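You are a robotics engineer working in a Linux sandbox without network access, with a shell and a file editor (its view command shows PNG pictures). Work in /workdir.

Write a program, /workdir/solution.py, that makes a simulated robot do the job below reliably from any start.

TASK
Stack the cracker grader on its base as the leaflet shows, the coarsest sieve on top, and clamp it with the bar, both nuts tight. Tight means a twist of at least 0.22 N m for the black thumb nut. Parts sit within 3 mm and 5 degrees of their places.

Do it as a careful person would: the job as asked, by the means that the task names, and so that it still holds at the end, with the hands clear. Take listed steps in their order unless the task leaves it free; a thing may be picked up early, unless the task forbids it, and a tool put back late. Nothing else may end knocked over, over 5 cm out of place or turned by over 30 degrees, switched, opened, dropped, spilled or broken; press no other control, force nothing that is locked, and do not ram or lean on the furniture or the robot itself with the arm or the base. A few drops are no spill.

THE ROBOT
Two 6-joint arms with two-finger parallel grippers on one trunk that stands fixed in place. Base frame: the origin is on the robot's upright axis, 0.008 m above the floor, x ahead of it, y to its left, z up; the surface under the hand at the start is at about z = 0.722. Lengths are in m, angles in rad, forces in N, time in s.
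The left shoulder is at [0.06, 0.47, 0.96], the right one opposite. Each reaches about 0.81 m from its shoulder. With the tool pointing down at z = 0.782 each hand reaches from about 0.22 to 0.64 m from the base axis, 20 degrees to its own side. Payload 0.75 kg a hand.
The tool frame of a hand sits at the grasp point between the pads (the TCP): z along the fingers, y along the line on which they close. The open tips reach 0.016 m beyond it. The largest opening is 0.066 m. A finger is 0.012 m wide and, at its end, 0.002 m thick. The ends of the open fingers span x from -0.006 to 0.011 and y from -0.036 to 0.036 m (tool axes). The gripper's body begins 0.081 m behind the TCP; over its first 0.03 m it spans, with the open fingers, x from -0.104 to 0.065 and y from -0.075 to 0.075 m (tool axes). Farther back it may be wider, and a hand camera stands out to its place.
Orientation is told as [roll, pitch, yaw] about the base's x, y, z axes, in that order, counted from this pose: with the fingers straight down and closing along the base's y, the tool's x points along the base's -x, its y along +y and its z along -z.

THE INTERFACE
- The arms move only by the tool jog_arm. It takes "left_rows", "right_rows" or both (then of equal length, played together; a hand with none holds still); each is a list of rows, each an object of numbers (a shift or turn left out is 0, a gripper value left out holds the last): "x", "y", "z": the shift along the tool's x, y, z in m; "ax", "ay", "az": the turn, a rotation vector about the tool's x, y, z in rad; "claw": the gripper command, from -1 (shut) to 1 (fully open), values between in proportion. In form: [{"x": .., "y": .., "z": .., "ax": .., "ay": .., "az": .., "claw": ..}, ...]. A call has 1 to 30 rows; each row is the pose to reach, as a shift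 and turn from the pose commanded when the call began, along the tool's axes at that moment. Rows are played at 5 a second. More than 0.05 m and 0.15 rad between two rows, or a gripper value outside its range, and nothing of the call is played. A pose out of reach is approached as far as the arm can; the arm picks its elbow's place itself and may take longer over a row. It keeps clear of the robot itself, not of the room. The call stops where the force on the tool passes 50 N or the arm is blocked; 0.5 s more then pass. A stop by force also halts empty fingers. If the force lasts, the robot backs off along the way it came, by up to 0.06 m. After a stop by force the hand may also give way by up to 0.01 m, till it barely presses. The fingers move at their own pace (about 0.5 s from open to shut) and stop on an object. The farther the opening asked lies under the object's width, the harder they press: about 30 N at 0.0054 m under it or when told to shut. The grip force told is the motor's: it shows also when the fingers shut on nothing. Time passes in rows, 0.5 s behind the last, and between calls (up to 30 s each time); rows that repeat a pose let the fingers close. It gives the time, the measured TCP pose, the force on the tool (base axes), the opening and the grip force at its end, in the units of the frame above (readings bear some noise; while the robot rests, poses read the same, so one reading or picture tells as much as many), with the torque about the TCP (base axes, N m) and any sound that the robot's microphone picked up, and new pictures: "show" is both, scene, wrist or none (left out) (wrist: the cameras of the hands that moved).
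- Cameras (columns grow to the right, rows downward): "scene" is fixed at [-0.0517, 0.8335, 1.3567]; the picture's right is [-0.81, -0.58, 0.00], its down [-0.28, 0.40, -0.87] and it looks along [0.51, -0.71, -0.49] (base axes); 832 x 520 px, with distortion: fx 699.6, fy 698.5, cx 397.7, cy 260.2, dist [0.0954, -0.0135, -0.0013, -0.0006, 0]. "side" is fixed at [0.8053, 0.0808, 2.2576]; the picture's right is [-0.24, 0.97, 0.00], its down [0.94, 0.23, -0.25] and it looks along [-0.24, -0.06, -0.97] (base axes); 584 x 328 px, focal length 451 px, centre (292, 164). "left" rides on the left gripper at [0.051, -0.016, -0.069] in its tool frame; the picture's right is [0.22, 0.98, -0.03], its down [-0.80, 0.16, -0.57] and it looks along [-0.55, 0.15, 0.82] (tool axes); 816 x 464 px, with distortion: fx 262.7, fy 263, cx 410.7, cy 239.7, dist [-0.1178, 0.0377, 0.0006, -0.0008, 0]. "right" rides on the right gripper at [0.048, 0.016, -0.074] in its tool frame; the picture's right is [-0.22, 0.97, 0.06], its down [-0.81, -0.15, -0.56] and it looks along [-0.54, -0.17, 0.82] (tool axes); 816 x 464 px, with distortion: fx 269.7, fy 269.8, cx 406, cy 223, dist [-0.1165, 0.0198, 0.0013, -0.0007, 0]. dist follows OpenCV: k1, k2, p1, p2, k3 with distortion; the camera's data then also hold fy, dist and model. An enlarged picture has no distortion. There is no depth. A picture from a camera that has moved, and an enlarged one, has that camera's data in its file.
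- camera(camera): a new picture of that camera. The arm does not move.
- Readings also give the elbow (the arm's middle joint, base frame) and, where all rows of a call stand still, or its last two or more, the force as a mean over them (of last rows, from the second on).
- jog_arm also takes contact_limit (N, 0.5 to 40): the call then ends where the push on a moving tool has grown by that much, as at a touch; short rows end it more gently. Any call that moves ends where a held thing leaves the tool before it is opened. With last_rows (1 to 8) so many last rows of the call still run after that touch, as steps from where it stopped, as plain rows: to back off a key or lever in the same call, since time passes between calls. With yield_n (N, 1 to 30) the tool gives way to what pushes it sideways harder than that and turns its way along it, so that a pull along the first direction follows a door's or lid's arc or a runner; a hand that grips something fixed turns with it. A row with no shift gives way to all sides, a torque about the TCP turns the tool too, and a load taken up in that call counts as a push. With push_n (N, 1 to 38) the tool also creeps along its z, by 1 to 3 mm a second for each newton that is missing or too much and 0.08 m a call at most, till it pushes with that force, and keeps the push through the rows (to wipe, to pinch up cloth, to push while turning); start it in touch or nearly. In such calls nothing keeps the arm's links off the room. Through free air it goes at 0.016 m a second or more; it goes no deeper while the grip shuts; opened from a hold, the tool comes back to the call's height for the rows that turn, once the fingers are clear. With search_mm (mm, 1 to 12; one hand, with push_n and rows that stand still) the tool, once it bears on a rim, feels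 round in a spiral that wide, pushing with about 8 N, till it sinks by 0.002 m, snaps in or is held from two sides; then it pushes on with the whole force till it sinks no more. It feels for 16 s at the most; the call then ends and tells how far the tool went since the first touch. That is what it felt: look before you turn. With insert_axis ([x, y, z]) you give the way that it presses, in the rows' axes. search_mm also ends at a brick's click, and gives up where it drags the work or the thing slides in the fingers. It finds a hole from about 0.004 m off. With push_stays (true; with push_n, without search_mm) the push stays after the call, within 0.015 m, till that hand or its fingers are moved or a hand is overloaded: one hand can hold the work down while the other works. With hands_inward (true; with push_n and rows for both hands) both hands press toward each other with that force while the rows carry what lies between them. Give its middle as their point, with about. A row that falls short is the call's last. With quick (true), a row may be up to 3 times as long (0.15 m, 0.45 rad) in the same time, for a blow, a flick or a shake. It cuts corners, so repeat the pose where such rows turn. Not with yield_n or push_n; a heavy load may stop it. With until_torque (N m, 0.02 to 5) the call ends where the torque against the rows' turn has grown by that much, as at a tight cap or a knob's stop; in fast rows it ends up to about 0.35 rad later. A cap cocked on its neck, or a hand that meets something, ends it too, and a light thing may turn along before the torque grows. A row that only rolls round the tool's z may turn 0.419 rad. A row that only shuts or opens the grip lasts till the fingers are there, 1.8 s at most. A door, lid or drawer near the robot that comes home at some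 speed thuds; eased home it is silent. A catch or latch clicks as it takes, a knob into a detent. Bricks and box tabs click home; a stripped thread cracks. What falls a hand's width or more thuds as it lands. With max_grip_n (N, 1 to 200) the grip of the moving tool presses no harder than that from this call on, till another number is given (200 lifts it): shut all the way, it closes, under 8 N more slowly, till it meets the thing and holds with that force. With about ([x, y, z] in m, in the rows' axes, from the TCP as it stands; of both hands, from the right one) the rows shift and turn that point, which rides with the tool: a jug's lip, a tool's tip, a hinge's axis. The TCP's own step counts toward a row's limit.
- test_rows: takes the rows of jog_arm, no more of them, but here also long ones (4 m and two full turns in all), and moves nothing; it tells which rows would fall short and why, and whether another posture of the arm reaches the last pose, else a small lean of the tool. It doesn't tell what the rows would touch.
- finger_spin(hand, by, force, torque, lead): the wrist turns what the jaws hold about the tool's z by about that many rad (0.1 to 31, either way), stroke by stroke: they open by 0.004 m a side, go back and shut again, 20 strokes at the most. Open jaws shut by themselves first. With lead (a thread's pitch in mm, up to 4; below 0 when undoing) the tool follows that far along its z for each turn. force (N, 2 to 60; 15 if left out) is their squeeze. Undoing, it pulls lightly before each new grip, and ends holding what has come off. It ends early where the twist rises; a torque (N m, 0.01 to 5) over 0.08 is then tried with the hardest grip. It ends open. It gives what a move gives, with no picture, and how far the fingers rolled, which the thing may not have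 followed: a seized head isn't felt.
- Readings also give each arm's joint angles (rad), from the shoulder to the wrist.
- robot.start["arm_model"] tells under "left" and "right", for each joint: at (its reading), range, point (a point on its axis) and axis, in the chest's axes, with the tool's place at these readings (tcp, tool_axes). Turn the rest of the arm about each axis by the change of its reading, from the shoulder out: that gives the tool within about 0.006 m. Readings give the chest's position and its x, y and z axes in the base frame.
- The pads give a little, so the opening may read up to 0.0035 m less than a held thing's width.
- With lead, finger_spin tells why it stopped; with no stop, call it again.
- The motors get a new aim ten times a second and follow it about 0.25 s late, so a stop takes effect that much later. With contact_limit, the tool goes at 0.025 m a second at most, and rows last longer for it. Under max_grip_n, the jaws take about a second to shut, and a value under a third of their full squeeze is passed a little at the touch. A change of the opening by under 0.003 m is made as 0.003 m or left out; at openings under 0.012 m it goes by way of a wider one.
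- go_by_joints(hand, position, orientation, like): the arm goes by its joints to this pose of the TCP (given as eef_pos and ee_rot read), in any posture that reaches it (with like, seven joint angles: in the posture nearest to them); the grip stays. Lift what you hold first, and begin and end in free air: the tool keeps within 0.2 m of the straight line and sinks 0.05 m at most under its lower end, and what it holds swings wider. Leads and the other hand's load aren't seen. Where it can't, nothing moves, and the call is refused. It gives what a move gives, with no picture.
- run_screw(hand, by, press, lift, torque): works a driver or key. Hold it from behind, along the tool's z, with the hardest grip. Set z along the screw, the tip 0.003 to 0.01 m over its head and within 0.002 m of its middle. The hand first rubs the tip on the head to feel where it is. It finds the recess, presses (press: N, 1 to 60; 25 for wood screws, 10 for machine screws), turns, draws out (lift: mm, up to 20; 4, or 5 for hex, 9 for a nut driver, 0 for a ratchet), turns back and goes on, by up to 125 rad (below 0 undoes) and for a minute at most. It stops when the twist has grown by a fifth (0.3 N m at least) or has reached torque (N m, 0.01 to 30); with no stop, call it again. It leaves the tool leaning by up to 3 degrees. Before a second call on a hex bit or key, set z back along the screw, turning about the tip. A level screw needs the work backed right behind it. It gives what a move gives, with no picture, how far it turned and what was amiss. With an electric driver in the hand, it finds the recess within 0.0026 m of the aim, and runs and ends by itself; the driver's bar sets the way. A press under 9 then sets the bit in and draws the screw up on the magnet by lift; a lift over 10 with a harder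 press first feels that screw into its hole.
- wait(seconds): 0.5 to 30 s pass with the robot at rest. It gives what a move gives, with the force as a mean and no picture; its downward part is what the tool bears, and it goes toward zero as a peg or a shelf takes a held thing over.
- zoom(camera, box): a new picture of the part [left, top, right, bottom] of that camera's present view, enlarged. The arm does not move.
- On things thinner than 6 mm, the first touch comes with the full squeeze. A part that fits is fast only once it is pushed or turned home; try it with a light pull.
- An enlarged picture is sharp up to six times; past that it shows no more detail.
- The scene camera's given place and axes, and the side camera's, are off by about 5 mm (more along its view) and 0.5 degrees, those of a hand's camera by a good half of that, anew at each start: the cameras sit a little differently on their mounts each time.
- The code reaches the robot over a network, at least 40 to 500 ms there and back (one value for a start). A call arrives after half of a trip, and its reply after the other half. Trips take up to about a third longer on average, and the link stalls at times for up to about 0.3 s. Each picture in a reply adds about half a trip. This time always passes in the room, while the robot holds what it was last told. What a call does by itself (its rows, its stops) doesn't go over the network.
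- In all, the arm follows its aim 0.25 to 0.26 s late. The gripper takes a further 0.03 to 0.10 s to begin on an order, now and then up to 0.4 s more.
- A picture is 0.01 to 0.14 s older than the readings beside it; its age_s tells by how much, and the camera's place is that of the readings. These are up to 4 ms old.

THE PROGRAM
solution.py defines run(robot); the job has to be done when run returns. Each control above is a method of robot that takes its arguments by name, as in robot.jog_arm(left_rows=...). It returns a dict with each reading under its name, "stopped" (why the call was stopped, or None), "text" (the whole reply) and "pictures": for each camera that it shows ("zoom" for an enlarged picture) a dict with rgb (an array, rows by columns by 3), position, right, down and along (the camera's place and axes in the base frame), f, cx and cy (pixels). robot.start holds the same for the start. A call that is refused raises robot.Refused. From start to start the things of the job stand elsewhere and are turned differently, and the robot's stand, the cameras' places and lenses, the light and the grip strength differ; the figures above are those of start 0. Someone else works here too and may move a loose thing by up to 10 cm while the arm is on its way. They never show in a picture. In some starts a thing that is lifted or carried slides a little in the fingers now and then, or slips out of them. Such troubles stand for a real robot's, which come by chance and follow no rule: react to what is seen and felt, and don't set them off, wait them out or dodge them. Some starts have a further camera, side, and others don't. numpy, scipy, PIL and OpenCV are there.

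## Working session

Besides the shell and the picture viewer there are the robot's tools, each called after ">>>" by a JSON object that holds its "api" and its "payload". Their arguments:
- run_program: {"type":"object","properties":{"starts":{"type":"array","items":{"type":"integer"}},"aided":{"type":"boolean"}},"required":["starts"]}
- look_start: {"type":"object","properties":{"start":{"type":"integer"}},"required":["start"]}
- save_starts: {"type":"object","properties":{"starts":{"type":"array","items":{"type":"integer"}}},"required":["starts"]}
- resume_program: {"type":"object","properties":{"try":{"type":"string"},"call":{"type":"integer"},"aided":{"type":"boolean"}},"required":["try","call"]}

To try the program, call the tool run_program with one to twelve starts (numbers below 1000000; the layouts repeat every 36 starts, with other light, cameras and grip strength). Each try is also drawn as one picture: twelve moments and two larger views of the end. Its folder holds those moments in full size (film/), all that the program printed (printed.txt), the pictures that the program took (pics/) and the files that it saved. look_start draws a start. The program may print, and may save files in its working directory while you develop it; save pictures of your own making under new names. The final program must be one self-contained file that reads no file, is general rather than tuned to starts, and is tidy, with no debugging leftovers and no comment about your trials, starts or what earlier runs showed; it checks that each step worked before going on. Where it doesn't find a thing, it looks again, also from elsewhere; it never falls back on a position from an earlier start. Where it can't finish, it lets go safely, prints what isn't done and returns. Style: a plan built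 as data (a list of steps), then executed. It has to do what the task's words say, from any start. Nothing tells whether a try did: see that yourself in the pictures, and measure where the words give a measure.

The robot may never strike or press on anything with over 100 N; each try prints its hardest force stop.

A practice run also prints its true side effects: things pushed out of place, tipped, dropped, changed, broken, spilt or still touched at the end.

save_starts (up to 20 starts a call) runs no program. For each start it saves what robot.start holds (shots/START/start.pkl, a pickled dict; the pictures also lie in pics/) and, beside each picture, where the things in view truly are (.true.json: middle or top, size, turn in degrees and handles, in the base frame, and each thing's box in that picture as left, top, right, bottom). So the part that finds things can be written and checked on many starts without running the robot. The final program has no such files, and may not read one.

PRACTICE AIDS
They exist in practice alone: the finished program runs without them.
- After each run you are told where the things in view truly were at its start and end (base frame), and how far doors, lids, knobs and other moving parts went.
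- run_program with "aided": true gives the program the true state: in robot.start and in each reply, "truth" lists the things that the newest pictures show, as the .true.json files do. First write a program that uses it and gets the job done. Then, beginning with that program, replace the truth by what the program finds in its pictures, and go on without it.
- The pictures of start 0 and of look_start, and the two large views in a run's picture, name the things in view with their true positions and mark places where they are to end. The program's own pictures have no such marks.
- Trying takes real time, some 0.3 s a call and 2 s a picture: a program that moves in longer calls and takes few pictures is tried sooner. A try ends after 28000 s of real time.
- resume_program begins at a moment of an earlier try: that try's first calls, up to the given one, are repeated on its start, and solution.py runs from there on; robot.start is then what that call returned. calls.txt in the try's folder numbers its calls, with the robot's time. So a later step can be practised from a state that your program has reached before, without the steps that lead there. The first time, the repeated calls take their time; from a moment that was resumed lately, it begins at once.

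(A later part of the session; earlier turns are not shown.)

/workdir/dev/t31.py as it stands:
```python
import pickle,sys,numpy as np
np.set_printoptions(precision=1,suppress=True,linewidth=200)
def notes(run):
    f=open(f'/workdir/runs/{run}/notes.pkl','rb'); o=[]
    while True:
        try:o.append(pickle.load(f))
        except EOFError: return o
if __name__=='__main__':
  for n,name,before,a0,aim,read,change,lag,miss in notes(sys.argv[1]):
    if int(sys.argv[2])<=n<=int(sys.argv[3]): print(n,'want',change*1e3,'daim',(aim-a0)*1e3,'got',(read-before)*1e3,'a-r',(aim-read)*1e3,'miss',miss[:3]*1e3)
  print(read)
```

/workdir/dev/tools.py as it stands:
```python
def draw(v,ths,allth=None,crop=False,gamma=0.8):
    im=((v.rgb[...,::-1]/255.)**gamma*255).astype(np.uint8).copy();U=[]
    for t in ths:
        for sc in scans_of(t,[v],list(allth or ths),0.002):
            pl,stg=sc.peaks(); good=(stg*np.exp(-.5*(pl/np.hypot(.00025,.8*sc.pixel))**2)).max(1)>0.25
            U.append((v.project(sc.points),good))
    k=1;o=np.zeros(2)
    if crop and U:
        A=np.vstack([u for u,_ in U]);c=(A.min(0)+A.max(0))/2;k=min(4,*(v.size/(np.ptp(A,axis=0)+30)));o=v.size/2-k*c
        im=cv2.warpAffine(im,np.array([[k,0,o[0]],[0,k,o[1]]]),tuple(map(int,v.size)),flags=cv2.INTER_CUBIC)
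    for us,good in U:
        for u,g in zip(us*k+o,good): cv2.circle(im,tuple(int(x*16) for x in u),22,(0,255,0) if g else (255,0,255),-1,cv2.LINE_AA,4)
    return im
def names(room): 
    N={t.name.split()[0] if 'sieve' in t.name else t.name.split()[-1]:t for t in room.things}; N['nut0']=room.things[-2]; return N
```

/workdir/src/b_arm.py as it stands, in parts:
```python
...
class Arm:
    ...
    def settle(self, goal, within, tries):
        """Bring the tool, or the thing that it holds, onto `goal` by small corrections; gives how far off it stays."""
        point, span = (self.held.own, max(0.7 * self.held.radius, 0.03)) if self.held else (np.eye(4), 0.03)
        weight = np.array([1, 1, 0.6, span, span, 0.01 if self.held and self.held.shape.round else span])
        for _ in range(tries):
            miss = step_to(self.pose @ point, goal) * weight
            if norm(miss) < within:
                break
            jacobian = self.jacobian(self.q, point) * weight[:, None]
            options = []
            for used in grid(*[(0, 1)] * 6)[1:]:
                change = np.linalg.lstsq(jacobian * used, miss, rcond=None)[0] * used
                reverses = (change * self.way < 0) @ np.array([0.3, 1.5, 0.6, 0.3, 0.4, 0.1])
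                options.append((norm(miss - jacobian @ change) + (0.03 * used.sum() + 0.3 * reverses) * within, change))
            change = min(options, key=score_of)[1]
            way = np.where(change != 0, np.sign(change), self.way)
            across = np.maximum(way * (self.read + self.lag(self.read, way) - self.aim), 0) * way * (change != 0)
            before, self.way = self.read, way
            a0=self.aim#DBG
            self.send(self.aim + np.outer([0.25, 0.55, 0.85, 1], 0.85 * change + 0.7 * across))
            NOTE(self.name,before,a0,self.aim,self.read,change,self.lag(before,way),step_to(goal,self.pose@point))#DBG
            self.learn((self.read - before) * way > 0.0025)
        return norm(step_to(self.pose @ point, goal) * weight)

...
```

```bash
cd /workdir && sed -i 's/self.send(self.aim + np.outer(\[0.25, 0.55, 0.85, 1\], 0.85 \* change + 0.7 \* across))/self.send([self.aim + 0.85 * change + 0.7 * across])/' src/b_arm.py; dev/lg 033_start1573 | grep -E "found|calib" | cut -c1-150; dev/lg 033_start1573 | awk '/STEP 11/,/GAVE/' | cut -c1-170 | head -40; cat src/h_find.py src/e_fit.py
```

```text
STEP 0 calibrate the arms 0 0 cpu 1
 51 106 calibrated 298 0.86
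 51 106 found lid [360.7 209.9 735.3] 0.0 T(364 212 749 y-90 t0)
 51 106 found coarse sieve [321.9 369.4 736.3] 0.0 T(324 372 754 y1 t0)
 51 106 found medium sieve [453.8 -197.2 735.4] 0.0 T(462 -193 754 y110 t0)
 51 106 found fine sieve [463. -378.7 733.3] 0.0 T(473 -374 754 y50 t0)
 51 106 found pan [565.2 358.7 733.5] 7.1 T(570 364 752 y110 t6)
 51 106 found bar [256.5 -197.6 735.8] 0.0 T(264 -196 742 y96 t0)
 51 106 found nut [357.3 -282.8 734.5] 0.0 T(366 -280 743 y-143 t0)
 51 106 found nut [272.9 -382.7 734.2] 0.0 T(283 -380 743 y135 t0)
 432 794 found nut [357.6 -283.1 734.7] 0.0 T(366 -280 743 y-143 t0)
 447 828 found nut [357.6 -283.2 734.9] 0.0 T(366 -280 743 y-143 t0)
 462 862 found nut [357.5 -283. 734.8] 0.0 T(366 -280 743 y-143 t0)
 477 896 found nut [357.6 -283.2 734.7] 0.0 T(366 -280 743 y-143 t0)
 492 931 found nut [357.6 -283.1 734.8] 0.0 T(366 -280 743 y-143 t0)
 507 965 found nut [357.5 -283.1 734.7] 0.0 T(366 -280 743 y-143 t0)
STEP 11 start the first nut 416 756 cpu 110
 416 756 take nut right effort 1.90 lean 37
 419 764 rec nut 1 [0.75 -0.1 0.1 0. 0. 0. ] out 0.47 match 0.97 pale
Trouble at 'start the first nut': the nut is not where it was
 432 794 rec nut 3 [0.2 -0.3 -2.4 0.5 3.1 0. ] out 0.49 match 0.98 black
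 432 794 found nut [357.6 -283.1 734.7] 0.0 T(366 -280 743 y-143 t0)
 432 794 take nut right effort 1.90 lean 37
 435 803 rec nut 1 [0.25 0.1 0.15 0. 0. 0. ] out 0.47 match 0.97 pale
Trouble at 'start the first nut': the nut is not where it was
 447 828 rec nut 3 [-0.1 -0.1 -2.2 2.7 10.9 -0. ] out 0.49 match 0.98 black
 447 828 found nut [357.6 -283.2 734.9] 0.0 T(366 -280 743 y-143 t0)
 447 828 take nut right effort 1.90 lean 37
 450 838 rec nut 1 [0.4 0.39 -0.42 0. 0. 0. ] out 0.48 match 0.98 pale
Trouble at 'start the first nut': the nut is not where it was
 462 862 rec nut 3 [-0.2 0.2 -2.4 -1. 5.5 0. ] out 0.49 match 0.98 black
 462 862 found nut [357.5 -283. 734.8] 0.0 T(366 -280 743 y-143 t0)
 462 862 take nut right effort 1.90 lean 37
 465 871 rec nut 1 [0.55 -0.01 0.16 0. 0. 0. ] out 0.46 match 0.97 pale
Trouble at 'start the first nut': the nut is not where it was
 477 896 rec nut 3 [-0.1 -0.2 -2.5 -0.8 7.8 0. ] out 0.48 match 0.98 black
 477 896 found nut [357.6 -283.2 734.7] 0.0 T(366 -280 743 y-143 t0)
 477 896 take nut right effort 1.90 lean 37
 480 905 rec nut 1 [0.6 0.27 0.07 0. 0. 0. ] out 0.46 match 0.97 pale
Trouble at 'start the first nut': the nut is not where it was
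 492 931 rec nut 3 [0. 0.1 -2.3 0.1 5.7 0. ] out 0.49 match 0.98 black
 492 931 found nut [357.6 -283.1 734.8] 0.0 T(366 -280 743 y-143 t0)
 492 931 take nut right effort 1.90 lean 37
 495 940 rec nut 1 [0.48 0.06 -0.05 0. 0. 0. ] out 0.46 match 0.96 pale
Trouble at 'start the first nut': the nut is not where it was
 507 965 rec nut 3 [-0.2 -0. -2.5 -4.6 6.9 0.1] out 0.49 match 0.98 black
 507 965 found nut [357.5 -283.1 734.7] 0.0 T(366 -280 743 y-143 t0)
 507 965 take nut right effort 1.90 lean 37
 510 974 rec nut 1 [0.38 0.23 0.13 0. 0. 0. ] out 0.47 match 0.97 pale
Trouble at 'start the first nut': the nut is not where it was
GAVE UP
# ---------------------------------------------------------------- finding things

CELL = 2 * MM


def level_cells(middle, half):
    x, y = (CELL * np.arange(-count, count + 1) for count in np.round(half * np.ones(2) / CELL))
    return np.stack(np.broadcast_arrays(middle[0] + x[:, None], middle[1] + y, 0), -1)


def chart(views, cells, things=()):
    """The edges that the pictures show on a level grid of cells, each as its strength times e^(2i direction),
    and which cells they show at all, past the things."""
    total, count = np.zeros(cells.shape[:2], complex), np.full(cells.shape[:2], 0.5)
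    for view in views:
        seen = view.shows(cells) & (unit(view.pose[:3, 3] - cells)[..., 2] > 0.45)
        seen[seen] = ~hidden_by(things, (), view.pose[:3, 3], cells[seen])
        seen = ndimage.minimum_filter(seen, 5)
        if seen.any():
            colours = cv2.GaussianBlur(view.colours(cells), (0, 0), 1)
            by_x, by_y = np.gradient(colours, axis=(0, 1))
            edges = np.sum((by_y - 1j * by_x) ** 2, 2) / (0.3 + colours.mean(2) / 150)
            total += seen * edges / (abs(edges) + 4 * np.sqrt(abs(edges)) + 6)
            count += seen
    return total / count, count > 1


def likely_poses(thing, views, middle, half, heights):
    """Upright poses within `half` of `middle` at which the pictures show the thing's face, the likeliest first."""
    margin = int(thing.radius / CELL) + 2
    cells = level_cells(middle, np.add(half, margin * CELL))
    points, directions = thing.shape.edges(X)
    on_face = (abs(points[:, 2] - thing.shape.face) < 3 * MM) & (directions[:, 2] == 0)
    best = np.zeros((3, 1, 1))
    for height in heights:
        edges = chart(views, cells + Z * (height + thing.shape.face * thing.scale))[0]
        for yaw in [0] if thing.shape.round else np.arange(0, np.pi, 2 * CELL / thing.radius):
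            stencil = np.zeros((2 * margin + 1,) * 2, complex)
            at = np.round(points[on_face] @ about(Z, yaw).T * thing.scale / CELL).astype(int) + margin
            np.add.at(stencil, (at[:, 0], at[:, 1]), (directions[on_face] @ [1, 1j, 0] * np.exp(1j * yaw)) ** 2)
            score = signal.correlate(edges, stencil, "valid", "fft").real / on_face.sum()
            best = np.where(score > best[0], np.broadcast_arrays(score, height, yaw), best)
    score, height, yaw = best
    peaks = np.argwhere((score == ndimage.maximum_filter(score, 15)) & (score > 0.1))
    return [frame(about(Z, yaw[i, j]), cells[i + margin, j + margin] + Z * height[i, j])
            for i, j in sorted(peaks, key=lambda at: -score[tuple(at)])[:30]]


def colour_of(thing, views, things):
    """The name of the colour that the pictures show where the thing is believed to be."""
    colours = []
    for radius, z in thing.shape.swatches:
        points = thing.at(radius * heading(np.arange(32) * np.pi / 16) + Z * z)
        samples = np.vstack([view.colours(points)[view.sees(points, things + [thing], thing)] for view in views])
        colours.append(np.log(np.median(samples, 0) + 8) if len(samples) else np.full(3, np.nan))
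    if not colours:
        return "pale"
    red, green, blue = colours[0]
    signs = {"red": red - green > 0.7, "yellow": green - blue > 0.75, "blue": blue - red > 0.5,
             "black": np.mean(colours[-1] - colours[0]) > 0.2, "pale": True}
    return max(signs, key=signs.get)


def recognise(thing, doubt, views, things, by_colour=True, least=0.5):
    """Fit a thing near where it is believed to be; False, leaving its pose, where it is not there."""
    undo = remember([thing, *things])
    before=[thing.pose]#DBG
    standing_out = search(thing, doubt, views, things)
    match = refine({thing: doubt}, views, things)
    LOG('rec',thing.name,len(views),step_to(before[0],thing.pose)*1000,'out %.2f match %.2f'%(standing_out,match),colour_of(thing,views,things))#DBG
    if match > least and standing_out > 0.08 and (not by_colour or colour_of(thing, views, things) == thing.colour):
        return True
    undo()
    return False


def find(thing, doubt, views, things, middle, half, heights):
    """Look for a thing in a whole area, with its foot at one of the heights; whether it was found."""
    before, others = thing.pose, [other for other in things if other is not thing]
    for thing.pose in likely_poses(thing, views, middle, half, heights):
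        if (all(other.distance(thing.place + Z * thing.height / 2) > 5 * MM for other in others)
                and colour_of(thing, views, others) == thing.colour and recognise(thing, doubt, views, others)):
            return True
    thing.pose = before
    return False
# ---------------------------------------------------------------- fitting shapes to pictures

class Scan:
    """A picture's contrast on short lines across the edges of a thing, where it is believed to be.

    `strength[i, j]` is for point i, at `(j - STEPS) * step` across its edge, measured at the thing.
    """
    STEPS = 20

    def __init__(self, view, thing, things, reach):
        self.view, self.thing = view, thing
        eye = view.pose[:3, 3]
        points, directions = thing.edges(eye)
        shown = view.sees(points, things, thing)
        self.points, directions = points[shown], directions[shown]
        self.normals = unit(np.cross(self.points - eye, directions))
        if len(self.points) < 6:
            self.points = self.points[:0]
            return
        pixels = view.project(self.points)
        along = unit(view.project(self.points + 1e-4 * directions) - pixels)
        across = along[:, ::-1] * [1, -1]
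        across = across * np.sum(across * (view.project(self.points + 1e-4 * self.normals) - pixels), 1)[:, None] / 1e-4
        self.pixel = 1 / np.median(norm(across))
        self.step = max(reach / self.STEPS, self.pixel / 2)
        blur = max(0.7, 0.7 * self.step / self.pixel)
        spots = (pixels[:, None] + across[:, None] * self.step * np.arange(-self.STEPS - 1, self.STEPS + 2)[:, None])
        picture = view.blurred(round(blur, 1))
        colours = np.mean([cv2.remap(picture, (spots + 2 * blur * k * along[:, None]).astype(np.float32), None,
                                     cv2.INTER_LINEAR, borderMode=cv2.BORDER_REPLICATE) for k in range(-2, 3)], 0)
        change = norm(colours[:, 2:] - colours[:, :-2]) * np.hypot(blur, 0.9) * self.pixel / self.step
        self.contrast = change / np.sqrt(0.3 + colours[:, 1:-1].mean(2) / 150)
        self.strength = self.contrast ** 2 / (self.contrast ** 2 + 12 * self.contrast + 40)

    def slope(self, origin):
        """How the points move across their edges with a shift, a turn about `origin` and growth from it."""
        arrows = self.points - origin
        return np.c_[self.normals, np.cross(arrows, self.normals), np.sum(arrows * self.normals, 1)]

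    def peaks(self):
        """For each point the places of its five sharpest edges, and their strengths."""
        before, here, after = self.contrast[:, :-2], self.contrast[:, 1:-1], self.contrast[:, 2:]
        strength = self.strength[:, 1:-1] * (here >= before) * (here > after)
        between = np.clip(0.5 * (after - before) / np.maximum(2 * here - before - after, 1e-6), -0.5, 0.5)
        best = np.argsort(-strength, 1)[:, :5]
        return (best + 1 - self.STEPS + np.take_along_axis(between, best, 1)) * self.step, np.take_along_axis(strength, best, 1)


def scans_of(thing, views, things, reach):
    things = things if thing in things else things + [thing]
    return [scan for view in views if len((scan := Scan(view, thing, things, reach)).points)]


def riders_on(carrier, things):
    return [thing for thing in things if thing.carrier is carrier]


def remember(things):
    """Gives a function that puts the things back where they are now believed to be."""
    states = [(thing.own, thing.scale) for thing in things]

    def undo():
        for thing, state in zip(things, states):
            thing.own, thing.scale = state
    return undo


def search(thing, doubt, views, things):
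    """Move a thing to the pose, within about twice `doubt`, at which its edges stand out most; gives by how much."""
    random = np.random.default_rng(0)
    doubt = doubt * thing.shape.freedom
    reach = 2.2 * np.hypot(max(doubt[:3]), max(doubt[3:]) * thing.radius) + 1.5 * MM
    scans = [scan for part in [thing] + riders_on(thing, things) for scan in scans_of(part, views, things, reach)]
    origin = thing.at(Z * thing.shape.face / MM)
    best = np.zeros((1, 7))
    for spread in (1.0, 0.4, 0.16, 0.06):
        tried = best[random.integers(len(best), size=1200)] + spread * random.normal(size=(1200, 7)) * (doubt > 0)
        tried = np.vstack([best, tried])
        score = -0.006 * norm(tried) ** 2
        for scan in scans:
            width = max(0.1 * reach * spread, 0.35 * MM) / scan.step
            table = ndimage.gaussian_filter1d(ndimage.maximum_filter1d(scan.strength, 2 * int(width) + 1), width)
            table = np.pad(table - table.mean(1, keepdims=True), ((0, 0), (1, 1))) / sum(len(s.points) for s in scans)
            column = (tried * doubt) @ scan.slope(origin).T / scan.step + scan.STEPS + 1.5
            score += table[np.arange(len(table)), np.clip(column, 0, table.shape[1] - 1).astype(int)].sum(1)
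        best = tried[np.argsort(-score)[:25]]
    change = best[0] * doubt
    place = origin + change[:3] + rot(change[3:6]) @ (thing.place - origin) * (1 + change[6])
    thing.pose, thing.scale = frame(rot(change[3:6]) @ thing.pose[:3, :3], place), thing.scale * (1 + change[6])
    return score.max()


def refine(doubts, views, things, view_doubt=VIEW_DOUBT, widths=(1.5 * MM, 0.7 * MM, 0.3 * MM)):
    """Fit the poses of some things to the edges in the pictures, allowing for errors in the cameras' poses.

    `doubts` gives for each thing how far it may shift, turn and grow; what rides on it goes along, with some play.
    Gives the share of a thing's visible edges that were found, for the thing and the level shift or turn that they fix worst.
    """
    count = len(doubts)
    doubts = doubts | {rider: doubt_of(0.6 * MM, turn=0.005) * (rider.shape is not NUT)
                       for thing in doubts for rider in riders_on(thing, things)}
    movers = list(doubts)
    spans = np.concatenate([doubts[thing] * thing.shape.freedom for thing in movers] + [view_doubt] * len(views))
    state = np.zeros(len(spans))
    undo = remember(movers)
    originals, views = views, [copy.copy(view) for view in views]
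    for width in widths:
        rows = []
        for thing in movers:
            for scan in scans_of(thing, views, things, 4 * width):
                slope = np.zeros((len(scan.points), len(state)))
                for mover in doubts.keys() & {thing, thing.carrier}:
                    slope[:, 7 * movers.index(mover):][:, :7] = scan.slope(mover.place)
                slope[:, 7 * len(movers) + 6 * views.index(scan.view):][:, :6] = -scan.slope(scan.view.pose[:3, 3])[:, :6]
                rows.append((slope, *scan.peaks(), np.full((len(slope), 1), scan.pixel)))
        if not rows:
            return 0
        normals, places, strength, pixel = map(np.vstack, zip(*rows))
        slope = normals * spans
        places = places + (slope @ state)[:, None]
        for looser in (1.6, 1.3, 1, 1, 1, 1):
            miss = places - (slope @ state)[:, None]
            pull = strength * np.exp(-0.5 * (miss / (looser * np.hypot(width, 0.8 * pixel))) ** 2)
            weight = pull.max(1) / (0.8 * pixel[:, 0] + 0.3 * MM) ** 2
            miss = np.sum(miss * pull ** 2, 1) / (np.sum(pull ** 2, 1) + 1e-12)
            state = state + np.linalg.solve(slope.T @ (slope * weight[:, None]) + np.eye(len(state)),
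                                            slope.T @ (weight * miss) - state)
        changes, errors = np.split(state * spans, [7 * len(movers)])
        undo()
        for thing, change in zip(movers[::-1], changes.reshape(-1, 7)[::-1]):
            thing.pose, thing.scale = nudged(thing.pose, change[:6]), thing.scale * (1 + change[6])
        for view, original, error in zip(views, originals, errors.reshape(-1, 6)):
            view.pose = nudged(original.pose, error)
    DRAW(views,movers,things)#DBG
    found = np.minimum(1, pull.max(1, keepdims=True) / 0.4)
    slopes = [normals[:, 7 * index:][:, :2] for index in range(count)]
    slopes += [normals[:, [7 * index + 5]] / 0.05 for index in range(count) if not movers[index].shape.round]
    return min(linalg.eigvalsh(slope.T @ (slope * found), slope.T @ slope + 0.2 * np.eye(slope.shape[1]))[0] for slope in slopes)


def doubt_of(aside=0.0, up=0.0, tilt=0.0, turn=0.0, size=0.0):
    return np.array([aside, aside, up, tilt, tilt, turn, size])
```

```bash
cd /workdir && dev/dv 033_start1573 2 1 419 435 2>&1 | tail -1; for d in runs/02[58]* runs/03[13]*; do grep -E "rec nut 1" $d/log.txt | awk '{print $NF}' | tr '\n' ' ' | sed 's/black/B/g;s/pale/p/g;s/ //g'; echo; done
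```

```text
BBBBBBBBBBBBBBBB
pBBBBBpBB
BppBBBBBBppB
BBBBBBBBBBBB
BBBBBBBBBBBB
BBBBBBBB
BBBBBBBBBBBB
BBBBBBBBBBBB

BBBBBBBB
BBBBpBppB
BBBBBppB
pBBBB
BBBBBBBB
BBBBBBBBBBBBBBBB
pBBBBBpBB
BBBBBBBBBpBB
BBBblueBpBB
BppBBBBB
BBBBBppB
BBBblueBBBBBBBB
BBBBBppB
BBBBBBBB
BBBBBBBBBBBB
BBBBBppB
BppBBBBB
BBBBBBBBBBBB
ppppppp
BppBBBBB
BBBBBBBBBBBBB
```

View /tmp/v.png

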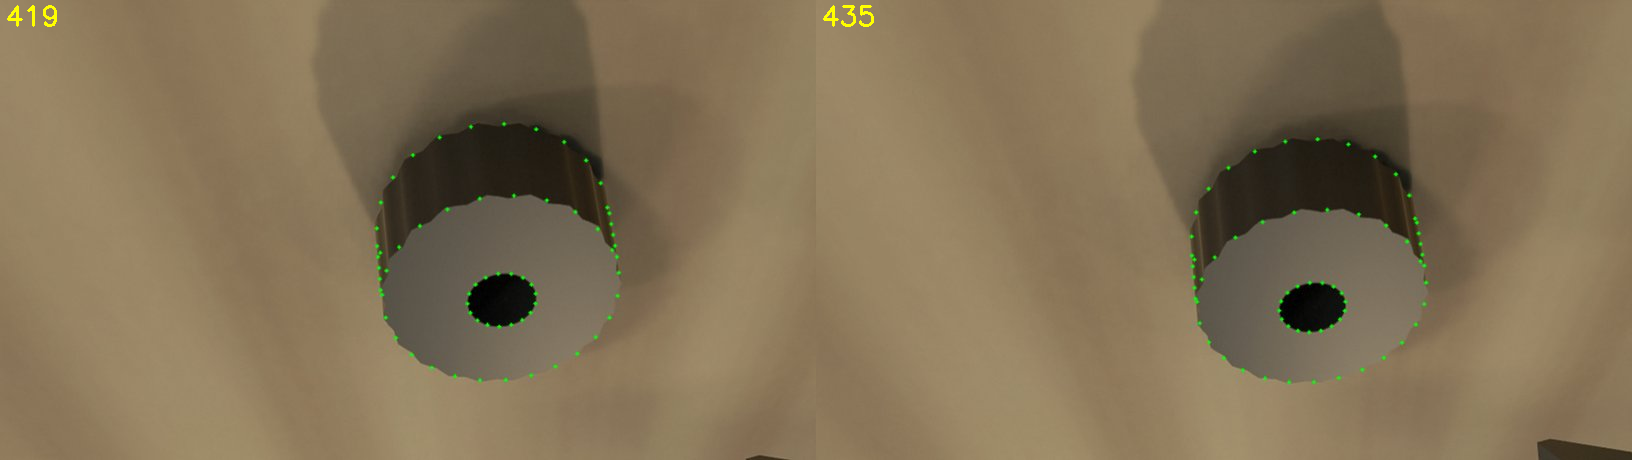

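```bash
cd /workdir && dev/lg 033_start1456 | awk '/STEP 9/,/STEP 10/' | grep -v " rec " | cut -c1-150 | sed -E 's/^ [0-9]+ [0-9]+ (near|down)/\1/' | awk '/^(near|down)/{printf "%s ", $0; next}{print}' | sed -E 's/near /n/g; s/down /d/g' | cut -c1-520
```

```text
STEP 9 put the lid on 253 481 cpu 88
 253 481 take lid left effort 0.88 lean 30
 260 494 around lid [0.2 0.1 -1. -2.2 4.4 8.6]
 261 496 shut 28.7
 272 526 gauge lid 0.92 base [-0.6 0.8 -0.5 1.8] miss [-2.3 0.6 9.6 19.8 15.9] TM(-2 1 10.4 t1)
n7 [-0.2 -0.6 6.8] n5 [0.1 0.4 5.2] n3.5 [-0.4 -0.1 4.7] n2 [0.33 -0.36 -0.79] d[-0.6 0.5 4.7] d[-0.1 0.1 3.2] d[0.3 0.1 2.6] d[-0.1 0.3 1.4] d[-0.3 0.2 5.2]  289 551 gauge lid 0.92 base [-0.3 0.5 -0.1 -1.1] miss [0.4 -0. 4.8 -6. -4. ] TM(0 1 5.4 t1)
 297 562 gauge lid 0.89 base [0.27 0.07 0.06 -0.95] miss [0.8 0.2 17.9 0.1 -0. ] TM(1 1 18.4 t0)
n7 [-1. 0.4 4.9] n5 [-0.6 0.1 5.7] n3.5 [0. 0.4 4.2] n2 [0.3 0. 2.2] d[0.3 0. 8.7] d[0.8 -0.4 8.9] d[0.7 -0.6 8.9]  310 580 gauge lid 0.90 base [-0.23 0.28 -0.02 -0.02] miss [1. -1. 9.4 3.1 7.1] TM(1 0 9.4 t0)
 317 589 gauge lid 0.90 base [0.11 -0.29 -0.13 0.06] miss [-1.2 0. 14.6 4.9 3.7] TM(-1 1 15.4 t0)
n7 [0.9 -0.6 6.9] n5 [-0.4 0.2 4.7] n3.5 [-0.4 -0. 2. ] n2 [-0.4 -0. 2. ] d[-0.4 -0. 8.9] d[-0.2 -0.2 8.9] d[0.5 -0.3 9.2]  328 604 gauge lid 0.91 base [-0.21 0.15 -0.04 0.45] miss [1.3 -1. 9.3 -7.2 -11.4] TM(1 0 9.4 t1)
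 338 628 lower 6 [-1.9 1.2 5.7 5.4 3. -0.5]
 339 629 lower 2 [-2.9 1.6 1. 5.9 9.9 2.6]
 340 630 lower -2 [-1.9 1.1 -0.6 8.1 0.9 7. ]
 341 632 lower -6 [-1.7 1.2 -0.7 10.1 1.9 7.6]
 344 636 set d[393.4 369.3 729.4] T(387 369 742 y-146 t0)
Trouble at 'put the lid on': the lid does not go onto its place
 352 650 take lid left effort 0.85 lean 30
 359 664 around lid [0.4 0.3 -0.8 1.8 1.4 3.1]
 360 665 shut 28.7
 369 684 gauge lid 0.90 base [0.18 -0.14 0.02 -0.88] miss [-1.2 -0.3 14. 17.6 8.5] TM(-1 0 14.4 t1)
n7 [0.3 -0.1 7.1] n5 [0.3 1.1 4.6] n3.5 [-0.2 -0.4 3.9] n2 [-0. 0. 1.8] d[0.6 -0.1 9. ] d[0.4 0.2 6.6] d[0.6 -0. 5.9] d[-1.3 -0. 3.2] d[0.6 -0.1 3.2] d[0.3 0.6 1.4] d[0.1 1.2 3.5]  385 708 gauge lid 0.90 base [-0.2 0.4 0. -1.1] miss [0.6 0.6 3.7 10.5 1.2] TM(0 2 4.4 t0)
 391 716 gauge lid 0.89 base [0.02 -0.12 -0.1 0.9 ] miss [0.8 -0.3 16.6 -2.1 -0.7] TM(0 1 16.4 t0)
n7 [0.4 -0.1 7. ] n5 [0.1 0.6 4.7] n3.5 [0.2 0.4 4.2] n2 [-0.8 -1. 1.5] d[-0.5 -0.5 9.4] d[0.3 0.9 7.6] d[1.2 0.2 12.3]  406 738 gauge lid 0.90 base [0.45 -0.28 0.16 -0.36] miss [1. 1.4 12.8 -4.6 -12.5] TM(1 2 13.4 t1)
 411 744 gauge lid 0.90 base [-0.17 0.46 -0.04 0.13] miss [-0.7 -0.5 16.7 -2.7 -2.2] TM(-1 1 16.4 t1)
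n7 [-0. -0.3 7.1] n5 [0.4 -0.3 6.4] n3.5 [0.4 -0.1 3.5] n2 [-0.3 -0.4 1.4] d[0.2 -0.2 8. ] d[0.2 -0.2 7.9] d[-1.2 -0.6 6.5] d[0.5 -0.6 6.3] d[-0.5 0.4 2.5] d[-0.2 -0.3 1.4] d[0.4 0.1 6.1]  429 770 gauge lid 0.91 base [0.2 -0.33 -0.05 -0.12] miss [0.6 0.6 6. -7.5 -12. ] TM(0 1 6.4 t1)
 436 790 lower 6 [-0.1 -0.9 6. 0.1 0.8 0.7]
 437 791 lower 2 [0.4 -0.8 1.9 -3.7 -6.9 0.9]
 438 792 lower -2 [1.2 -0.7 0.4 -1.8 -4.2 -4.5]
 439 793 lower -6 [1.6 -0.5 0.3 0.3 -4.9 -7. ]
 442 797 set d[395. 368.6 730.3] T(389 369 742 y-146 t0)
Trouble at 'put the lid on': the lid does not go onto its place
 450 812 take lid left effort 0.96 lean 30
 456 822 around lid [0.2 0.2 -0.1 2.1 -1.7 -1.9]
 457 824 shut 28.4
 466 844 gauge lid 0.94 base [-0. -0.5 0.3 1.8] miss [-1.7 1. 10.3 18.4 7.8] TM(-1 1 11.4 t1)
n7 [-0.1 0.7 6.3] n5 [0.3 0. 5.2] n3.5 [-0.2 -0.1 3.8] n2 [-0.1 -0.1 3.2] d[0.2 -0.3 10.2] d[0.1 -0.3 7.9] d[0.5 -0.7 8.2] d[-1.1 0.8 1.6] d[-0.4 -0.3 1.1] d[0.09 0.49 0.7 ] d[0.49 -0.27 0.78]  483 868 gauge lid 0.92 base [0.13 -0.11 0.18 0.26] miss [0.7 0.1 0.9 -12.9 -6.8] TM(1 1 1.4 t1)
 492 880 gauge lid 0.85 base [-0.4 0. 0. 2.4] miss [-0.7 0.8 -0.3 5. 4.7] TM(-1 1 0.4 t0)
 492 880 fitted lid T(517 -3 823 y-98 t0 s0.991) p(0.4 -0.9|0 0) m(0.7 -0.3|0 0) f(0.3 -0.1|0 0) c(-0.2 0.3|0 1) l(-0.7 0.8|-1 1)
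STEP 10 lay the bar over the studs 492 880 cpu 107
```

```bash
cd /workdir/dev && for r in "280 287" "304 308" "398 404" "419 427"; do python3 t31.py 033_start1456 $r | sed -E 's/ +/ /g; s/\[ /[/g; s/-?0\. /0 /g'; done
```

```text
280 want [0 0 4.5 -2.3 -2.7 6.7] daim [0 0 3.8 -2.3 -2.3 5.7] got [0.8 -1.1 13.9 -5.6 -12.4 13.1] a-r [0.1 -57.2 7.6 3.5 -12.9 -2.1] miss [-0.1 0.1 -2. ]
281 want [0 -2.9 0 0 0 0 ] daim [0 -2.5 0 0 0 0 ] got [0 0 0 0 0 0.] a-r [0.1 -59.7 7.6 3.5 -12.9 -2.1] miss [-0.1 0.1 -2. ]
282 want [0 -2.9 0 0 0 0 ] daim [0 -2.5 0 0 0 0 ] got [-0.2 0.9 2.1 0.6 -6. -2.3] a-r [0.3 -63.1 5.6 2.9 -7. 0.2] miss [0.3 -0.4 -2.8]
283 want [0 0 6.1 0 -4.4 0 ] daim [0 0 7.5 0 -5.5 0 ] got [0 -5.6 15.6 -0.3 -9.9 0.6] a-r [0.3 -57.4 -2.5 3.2 -2.5 -0.4] miss [-0.6 0.5 0.5]
284 want [0 0 8.2 0 -13. 0 ] daim [0 0 10.1 0 -12.5 0 ] got [0.5 2.3 1.3 -2.1 -5.5 3.4] a-r [-0.1 -59.8 6.3 5.3 -9.5 -3.8] miss [-0.1 0.1 0.5]
285 want [0 0 15.6 0 -18.7 0 ] daim [0 0 13.2 0 -15.9 0 ] got [0.4 -1.1 5. 0.2 -7.1 0.3] a-r [-0.6 -58.7 14.5 5.1 -18.3 -4.1] miss [0.3 0.1 3.8]
286 want [0 0 13. -1.8 -14.1 0 ] daim [0 0 11. -3.5 -12. 0 ] got [-0.3 -6.8 18.9 -0.4 -18.1 0.1] a-r [-0.3 -51.9 6.6 2. -12.2 -4.3] miss [-0.1 0.3 2.6]
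287 want [0 19.7 -34.4 0 32.7 0 ] daim [0 43.7 -35.6 0 32.2 0 ] got [0.1 1.1 -16.2 -1.1 19.4 0.4] a-r [-0.4 -9.2 -12.7 3.1 0.6 -4.7] miss [-0.3 0.2 6.4]
[0.6 0.9 0.8 0.3 1.2 -0.7]
304 want [0 0 -4.4 -2.4 6.7 8.4] daim [0 0 -3.7 -2.1 5.7 9.9] got [-0.1 -1.3 2.4 0.2 -3.3 2.4] a-r [0.6 -9.3 -16.1 -1.7 3.5 2.4] miss [0.7 -0.2 -0.9]
305 want [0 0 -4.1 -1.8 7.4 0 ] daim [0 0 -3.5 -1.5 6.3 0 ] got [-0.2 5.5 -16.6 0.3 19.3 -1.3] a-r [0.8 -14.8 -3. -3.5 -9.5 3.7] miss [0.3 0 0.2]
306 want [0 2.8 0 0 0 0 ] daim [0 3.2 0 0 0 0 ] got [0 0.2 0.9 0 -1.2 0.1] a-r [0.8 -11.8 -3.9 -3.5 -8.4 3.6] miss [0.3 0 1.6]
307 want [0 2.8 0 0 0 0 ] daim [0 2.4 0 0 0 0 ] got [0.2 1.6 -3. -0.5 -0.6 0.3] a-r [0.6 -11. -0.9 -3. -7.8 3.3] miss [0.8 -0.4 2.2]
308 want [0 2.5 0 -1.1 2.7 0 ] daim [0 2.1 0 -1. 2.3 0 ] got [-0.3 -1.8 4.1 0.3 -4.3 -1.3] a-r [0.9 -7.1 -5. -4.3 -1.2 4.6] miss [0.7 -0.6 2. ]
[0.6 0.9 0.8 0.3 1.2 -0.7]
398 want [0 0 6.4 -4.5 -5.1 8.7] daim [0 0 5.4 -4. -4.4 10.2] got [-1.1 1.8 8.1 4. -5.4 -4.5] a-r [1.1 -58. 5.5 -6.1 -11.3 7.2] miss [0 0.9 -1.9]
399 want [0 -2.4 0 -3.4 -1.9 0 ] daim [0 -2.1 0 -2.9 -1.6 0 ] got [0 0.1 0.2 0 -0.3 0 ] a-r [1.1 -60.1 5.3 -9. -12.6 7.2] miss [0 0.9 -2. ]
400 want [0 -2.6 0 -3.4 -1.8 0 ] daim [0 -2.2 0 -2.9 -1.5 0 ] got [0.3 0.1 -0.8 -2.4 -3.1 3.3] a-r [0.8 -62.4 6.2 -9.5 -11. 3.9] miss [0.5 0.2 -1.4]
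401 want [0 -3. 1.8 -2.5 0 0 ] daim [0 -2.6 1.5 -2.1 0 0 ] got [-0.2 -3.6 5.2 -9.2 -5. -2.2] a-r [0.9 -61.3 2.5 -2.4 -6. 6.1] miss [-0.8 -1. -0.5]
402 want [1.5 0 6.4 0 -6. 16.9] daim [2.7 0 5.8 0 -6.2 14.4] got [0.7 -2. 0.8 -0.8 0.8 13.1] a-r [2.9 -59.3 7.5 -1.6 -13. 7.5] miss [-0.5 -0.5 2.9]
403 want [1.1 0 6.8 0 -7.5 0 ] daim [0.9 0 5.8 0 -6.4 0 ] got [2.4 -0.2 6.1 -0.5 -5. 4.4] a-r [1.4 -59.2 7.2 -1.2 -14.4 3. ] miss [0.3 0.9 0.2]
404 want [-7.2 15. -26.3 25.7 23.7 -39.9] daim [-8.1 42.8 -30.9 23.4 25.6 -35.6] got [-5.4 0.1 -15.4 22.8 12.6 -27.4] a-r [-1.3 -16.5 -8.4 -0.6 -1.4 -5.1] miss [1.2 0.2 6.7]
[0.6 0.9 0.8 0.3 1.2 -0.7]
419 want [-0.2 -16.3 10.1 0 -3.2 0 ] daim [-1.2 -13.9 8.6 0 -3.2 0 ] got [-0.5 -13.8 17. -0.1 -5.2 -0.4] a-r [-1.5 -60.3 0.7 -2.8 -8.6 2.2] miss [-1.2 0.9 -4.3]
420 want [0 -5.6 0 1.1 -5.1 0 ] daim [0 -4.8 0 2.5 -4.9 0 ] got [-0.5 -6.1 3.3 0.6 -9.4 -1.5] a-r [-1. -59. -2.6 -0.9 -4.1 3.7] miss [-0.3 -0.4 -0.6]
421 want [0 0 7. 2.3 -7.9 0 ] daim [0 0 7.1 2.2 -7.8 0 ] got [-0.4 0.8 -0.1 4. -1.4 0.6] a-r [-0.6 -59.8 4.5 -2.7 -10.5 3.1] miss [0.2 -0.2 1.6]
422 want [0 0 6.6 0 -6.3 -5.2] daim [0 0 5.6 0 -5.3 -5.9] got [-0.8 -1.3 3.3 2.8 -3.3 -0.7] a-r [0.2 -58.5 6.8 -5.4 -12.5 -2.1] miss [0.2 -0.2 1.9]
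423 want [0 0 6.6 1.1 -6.4 -12.5] daim [0 0 5.6 1.6 -5.4 -10.6] got [-0.1 0 4. -6. -1.8 -8.3] a-r [0.3 -58.5 8.3 2.1 -16.1 -4.5] miss [-1.2 -0.6 0.6]
424 want [0 0 7.7 6.8 -10.8 0 ] daim [0 0 6.5 5.8 -9.2 0 ] got [-0.2 1.4 -0.4 7.6 -6.2 -0.8] a-r [0.5 -59.9 15.2 0.4 -19.2 -3.7] miss [0.5 -0.6 1.8]
425 want [0 0 5.5 0 -2.2 0 ] daim [0 0 4.6 0 -1.8 0 ] got [-0.1 -2.5 16.8 0.1 -12.3 0.3] a-r [0.6 -57.4 3.1 0.3 -8.7 -4. ] miss [-0.5 0.4 -1.8]
426 want [0 0 14.3 0 -20.2 0 ] daim [0 0 13. 0 -18.8 0 ] got [0.6 -4.2 15. -3.9 -20.5 2.8] a-r [0.1 -53.2 1.2 4.2 -7.1 -6.8] miss [-0.2 -0.3 2.6]
427 want [0 16.2 -27.7 2.6 28.5 -5.2] daim [0 42.7 -30.3 2.2 26.3 -4.4] got [-0.5 -0.8 -15.4 6.7 18.8 -10.1] a-r [0.5 -9.7 -13.7 -0.3 0.4 -1.1] miss [0.4 0.1 7.3]
[0.6 0.9 0.8 0.3 1.2 -0.7]
```

```bash
cd /workdir && cat dev/build.py; cat src/f_room.py; sed -n 1,40p dev/rec.py; grep -n "def harness" -A22 dev/tools.py
```

```text
import glob
def source(dbg=True):
    s='\n\n'.join(open(f).read().rstrip('\n')+'\n' for f in sorted(glob.glob('/workdir/src/*.py')))
    return s if dbg else ''.join(l for l in s.splitlines(True) if not l.rstrip().endswith('#DBG'))
if __name__=='__main__':
    import sys
    s=source('-' not in sys.argv); open('/workdir/dev/sol.py','w').write(s)
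    if len(sys.argv)>1:
        for f in sys.argv[1:]:
            if f!='-': s+='\n\n'+open(f).read()
        open('/workdir/solution.py','w').write(s)
# ---------------------------------------------------------------- moving about the room

BOARD = 8 * MM


class Room:
    """The arms, the table's height, the grader's parts and the obstacles. Boards may lie anywhere on the table."""

    def __init__(self, arms, table):
        self.arms, self.table, self.things = arms, table, []
        self.obstacles = [Thing("trunk", Shape(boxes=[(200, 620, 0, 845)]), frame(shift=(-0.02, 0, 0)))]

    def other(self, arm):
        return self.arms[arm is self.arms[0]]

    def clearance(self, arm, postures, opening, without=None, load=None, precise=False):
        """How far the arm, and what it holds at `load` (points in the tool's axes), stays from the table and the things.

        In `precise` work a gap counts the more the nearer it is to the fingertips, and these may go down to the table.
        """
        centres, radii = arm.balls(postures, opening)
        if load is not None:
            centres = np.concatenate([centres, carry(arm.fk(postures), load)], -2)
            radii = np.r_[radii, np.full(len(load), 2 * MM)]
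        gaps = centres[..., 2] - self.table - np.where(precise & (radii < 8 * MM), -BOARD, BOARD)
        for thing in self.things + self.obstacles:
            if thing is not without:
                gaps = np.minimum(gaps, thing.distance(centres))
        return ((gaps - radii) * (np.maximum(12 * MM / radii, 1) if precise else 1)).min(-1)

    def apart(self, arm, postures):
        """How far the arm, with what it holds, stays from the other one, less a margin."""
        centres, radii = arm.balls(postures, WIDEST)
        centres, radii = centres[..., ::2, :], radii[::2]
        if arm.held:
            centres = np.concatenate([centres, carry(arm.fk(postures), arm.held.own[None, :3, 3])], -2)
            radii = np.r_[radii, arm.held.radius]
        theirs = zip(*self.other(arm).balls(self.other(arm).q, WIDEST))
        return np.min([(norm(centres - centre) - radii).min(-1) - radius for centre, radius in theirs], 0) - 0.03

    def rest(self, arm):
        if norm(arm.q - on_side(arm, REST)) > 0.2:
            self.go(arm, on_side(arm, REST))

    def travel(self, arm, goal):
        """Go to a posture; the other arm makes way where it has to."""
        if arm.slack(goal) < -0.1:
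            raise Trouble(f"the {arm.name} arm cannot reach")
        if not self.other(arm).held and self.apart(arm, np.linspace(arm.q, goal, 12)[3:]).min() < 0.015:
            self.rest(self.other(arm))
        self.go(arm, goal)

    def go(self, arm, goal):
        """Go to a posture by a short way that keeps well clear of everything, slowly where it is narrow."""
        load = None if arm.held is None else carry(inv(arm.pose), arm.held.outline[::3])

        def gaps(postures):
            return np.minimum(self.clearance(arm, postures, arm.opening, arm.held, load), self.apart(arm, postures))

        ends = np.array([arm.q, goal])
        tools, end_gaps = arm.fk(ends), gaps(ends)

        def risks(postures):
            away = np.array([norm(step_to(tool, arm.fk(postures)) * [1, 1, 1, 0.1, 0.1, 0.1]) for tool in tools])
            least = np.minimum(8 * MM, np.min(end_gaps[:, None] - 1.5 * MM + 0.05 * away, 0))
            gap = gaps(postures)
            return np.where(gap > least, 1 + 8 * np.maximum(1 - gap / 0.035, 0) ** 2, np.inf)

        random = np.random.default_rng(0)
        shifts = np.vstack([np.outer([0.02, 0.045, 0.08, 0.12, 0.17, 0.23], Z), 0.11 * heading(np.arange(16) * np.pi / 8)])
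        mixed = ends[0] + random.uniform(-0.1, 1.1, (120, 1)) * (ends[1] - ends[0]) + [0, -0.15, 0.05, 0, 0, 0]
        mixed += random.normal(size=mixed.shape) * [0.2, 0.25, 0.25, 0.1, 0.2, 0.2] * random.uniform(0.2, 1.3, (120, 1))
        nodes = np.vstack([arm.ik(frame(shift=shifts) @ tool) for tool in tools] + [mixed])
        nodes = np.vstack([ends, nodes[(arm.slack(nodes) > 0) & np.isfinite(risks(nodes))]])
        costs = norm((nodes[:, None] - nodes) * [1, 1, 0.7, 0.4, 0.4, 0.2]) + 0.03

        def stretch(a, b):
            return np.linspace(nodes[a], nodes[b], int(norm((nodes[a] - nodes[b]) * [1, 1, 1, 0.5, 0.5, 0.25]) / 0.02) + 2)[1:]

        checked = set()
        while True:
            lengths, before = dijkstra(costs, indices=0, return_predecessors=True)
            if np.isinf(lengths[1]):
                raise Trouble(f"there is no free way for the {arm.name} arm")
            path = [1]
            while path[0]:
                path.insert(0, before[path[0]])
            legs = list(zip(path, path[1:]))
            if checked.issuperset(legs):
                break
            for leg in set(legs) - checked:
                costs[leg] *= 0.6 * risks(stretch(*leg)).mean()
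                checked.add(leg)
        way = np.vstack([stretch(*leg) for leg in legs])
        arm.follow(way, np.clip(ndimage.minimum_filter1d(gaps(way), 5) / 0.035, 0.25, 1.0 if arm.held else 1.3))

    def vantage(self, arm, points, distance, elevation, own=None, unlike=(), facing=np.zeros(3)):
        """A free posture from which the camera sees the points well, from the side they are `facing`,
        and not along the lines of sight `unlike`."""
        middle, view = (points.min(0) + points.max(0)) / 2, View(arm, arm.robot.start["pictures"][arm.name])
        bearing, rise, reach = grid(np.arange(0, 360, 15) * DEG, np.clip(elevation + np.array([-0.2, 0, 0.2, 0.45]), -0.3, 1.5),
                                    distance * np.array([1, 1.3, 1.7, 2.3])).T
        lines = heading(bearing) * np.cos(rise)[:, None] + Z * np.sin(rise)[:, None]
        eyes = middle + reach[:, None] * lines
        postures = arm.ik(looking(arm, eyes[:, None], middle, np.arange(-180, 180, 30) * DEG))
        costs = 0.04 * norm(postures - arm.q) + (abs(rise - elevation) + np.log(reach / distance) - 2 * lines @ facing)[:, None]
        for line in unlike:
            costs += 1.5 * (lines @ unit(line))[:, None] ** 4
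        usable = (arm.slack(postures) > 0.05) & (abs(postures[..., 3]) < 1.6)
        usable[usable] = np.minimum(self.clearance(arm, postures[usable], arm.opening), self.apart(arm, postures[usable])) > 0.03
        costs[~usable] = np.inf
        balls = [self.other(arm).balls(self.other(arm).q, self.other(arm).opening)]
        best, choice = np.inf, None
        for index in np.argsort(costs.min(1)):
            if costs[index].min() >= best:
                break
            hidden = hidden_by(self.things + self.obstacles, balls, eyes[index], points, own)
            for posture, cost in zip(postures[index, usable[index]], costs[index, usable[index]]):
                view.pose = arm.fk(posture) @ arm.mount
                cost += 2.5 * np.mean(hidden | ~view.shows(points))
                if cost < best:
                    best, choice = cost, posture
        if choice is None:
            raise Trouble(f"the {arm.name} hand has no place to look from")
        return choice

    def look(self, arms, points, distance, elevation, own=None, unlike=()):
        """An enlarged picture of the points by each of the arms, each from another side."""
        views = []
        for arm in arms:
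            lines = [view.pose[:3, 3] - points.mean(0) for view in [*unlike, *views]]
            self.travel(arm, self.vantage(arm, points, distance, elevation, own, lines))
            views.append(self.photo(arm, points))
        return views

    def photo(self, arm, points=None):
        """A new picture from the hand's camera, enlarged around `points` if any are given."""
        balls = [self.other(arm).balls(self.other(arm).q, self.other(arm).opening)]
        if points is None:
            return View(arm, arm.robot.camera(camera=arm.name)["pictures"][arm.name], balls)
        whole = View(arm, arm.robot.start["pictures"][arm.name])
        pixels = whole.lens(carry(inv(arm.pose @ arm.mount), points + 0.012 * unit(points - points.mean(0))))
        low = np.clip(pixels.min(0) - 4, 0, whole.size - 60)
        high = np.clip(pixels.max(0) + 4, low + 40, whole.size)
        return View(arm, arm.robot.zoom(camera=arm.name, box=[int(v) for v in (*low, *high)])["pictures"]["zoom"], balls)
# ---- development harness
import pickle as _pk, time as _time, sys as _sys, traceback as _tb
np.set_printoptions(precision=2,suppress=True,linewidth=220)
class Recorder:
    def __init__(s,robot,start=None):
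        s._r=robot; s.start=start or robot.start; s.Refused=robot.Refused; s.f=open('rec.pkl','wb'); s.n=0; s.truth=robot.start.get('truth'); s.last=robot.start
        _pk.dump(s.start,s.f)
    def __getattr__(s,name):
        def call(**kw):
            try: r=getattr(s._r,name)(**kw)
            except s.Refused as e:
                _pk.dump((name,kw,str(e)),s.f); raise
            s.n+=1
            d=dict(r); d['pictures']={k:{a:b for a,b in p.items() if a!='rgb'} for k,p in (r.get('pictures') or {}).items()}
            _pk.dump((name,kw,d),s.f); s.f.flush()
            if 'truth' in r: s.truth=r['truth']
            if 'time' in r: s.last=r
            odd=[k+': '+str(r[k]) for k in r if name not in('zoom','camera') and not k.startswith(('left','right','chest','time','text','truth','pictures')) and (r[k] or k!='stopped')]
            if odd: print('   [call',s.n,name,odd,']')
            return r
        return call
    def true(s,name): return [(t['centre'],t['yaw'],t['tilt']) for t in s.truth or [] if name in t['name'] and 'yaw' in t]
def harness(f):
    def run(robot):
        old=_sys.stdout; _sys.stdout=open('log.txt','w',1); t=_time.time()
        try: f(robot)
        except Exception: _tb.print_exc(file=_sys.stdout); print('EXC',file=old)
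        print('real time',_time.time()-t,'cpu',_time.process_time())
        _sys.stdout=old
    return run
SH={'grader base':BASE,'crumb pan':PAN,'medium sieve':SIEVE,'fine sieve':SIEVE,'coarse sieve':SIEVE,'grader lid':LID,'clamp bar':BAR,'black thumb nut':NUT}
def true_room(arms,truth):
    b=[t for t in truth if t['name']=='grader base'][0]; sc=(sum(b['size'])/0.556)
    room=Room(arms,b['foot_top_z'][0]+0.008)
    for t in truth:
        if t['name'] in SH:
            sh=SH[t['name']]; room.things.append(Thing(t['name'],sh,frame(about(Z,t['yaw']*DEG),[*t['centre'][:2],(t['centre'][2]+sum(t['foot_top_z']))/3-sh.height*sc/2]),sc))
    return room
import types as _types
class _P(_pk.Pickler):
```

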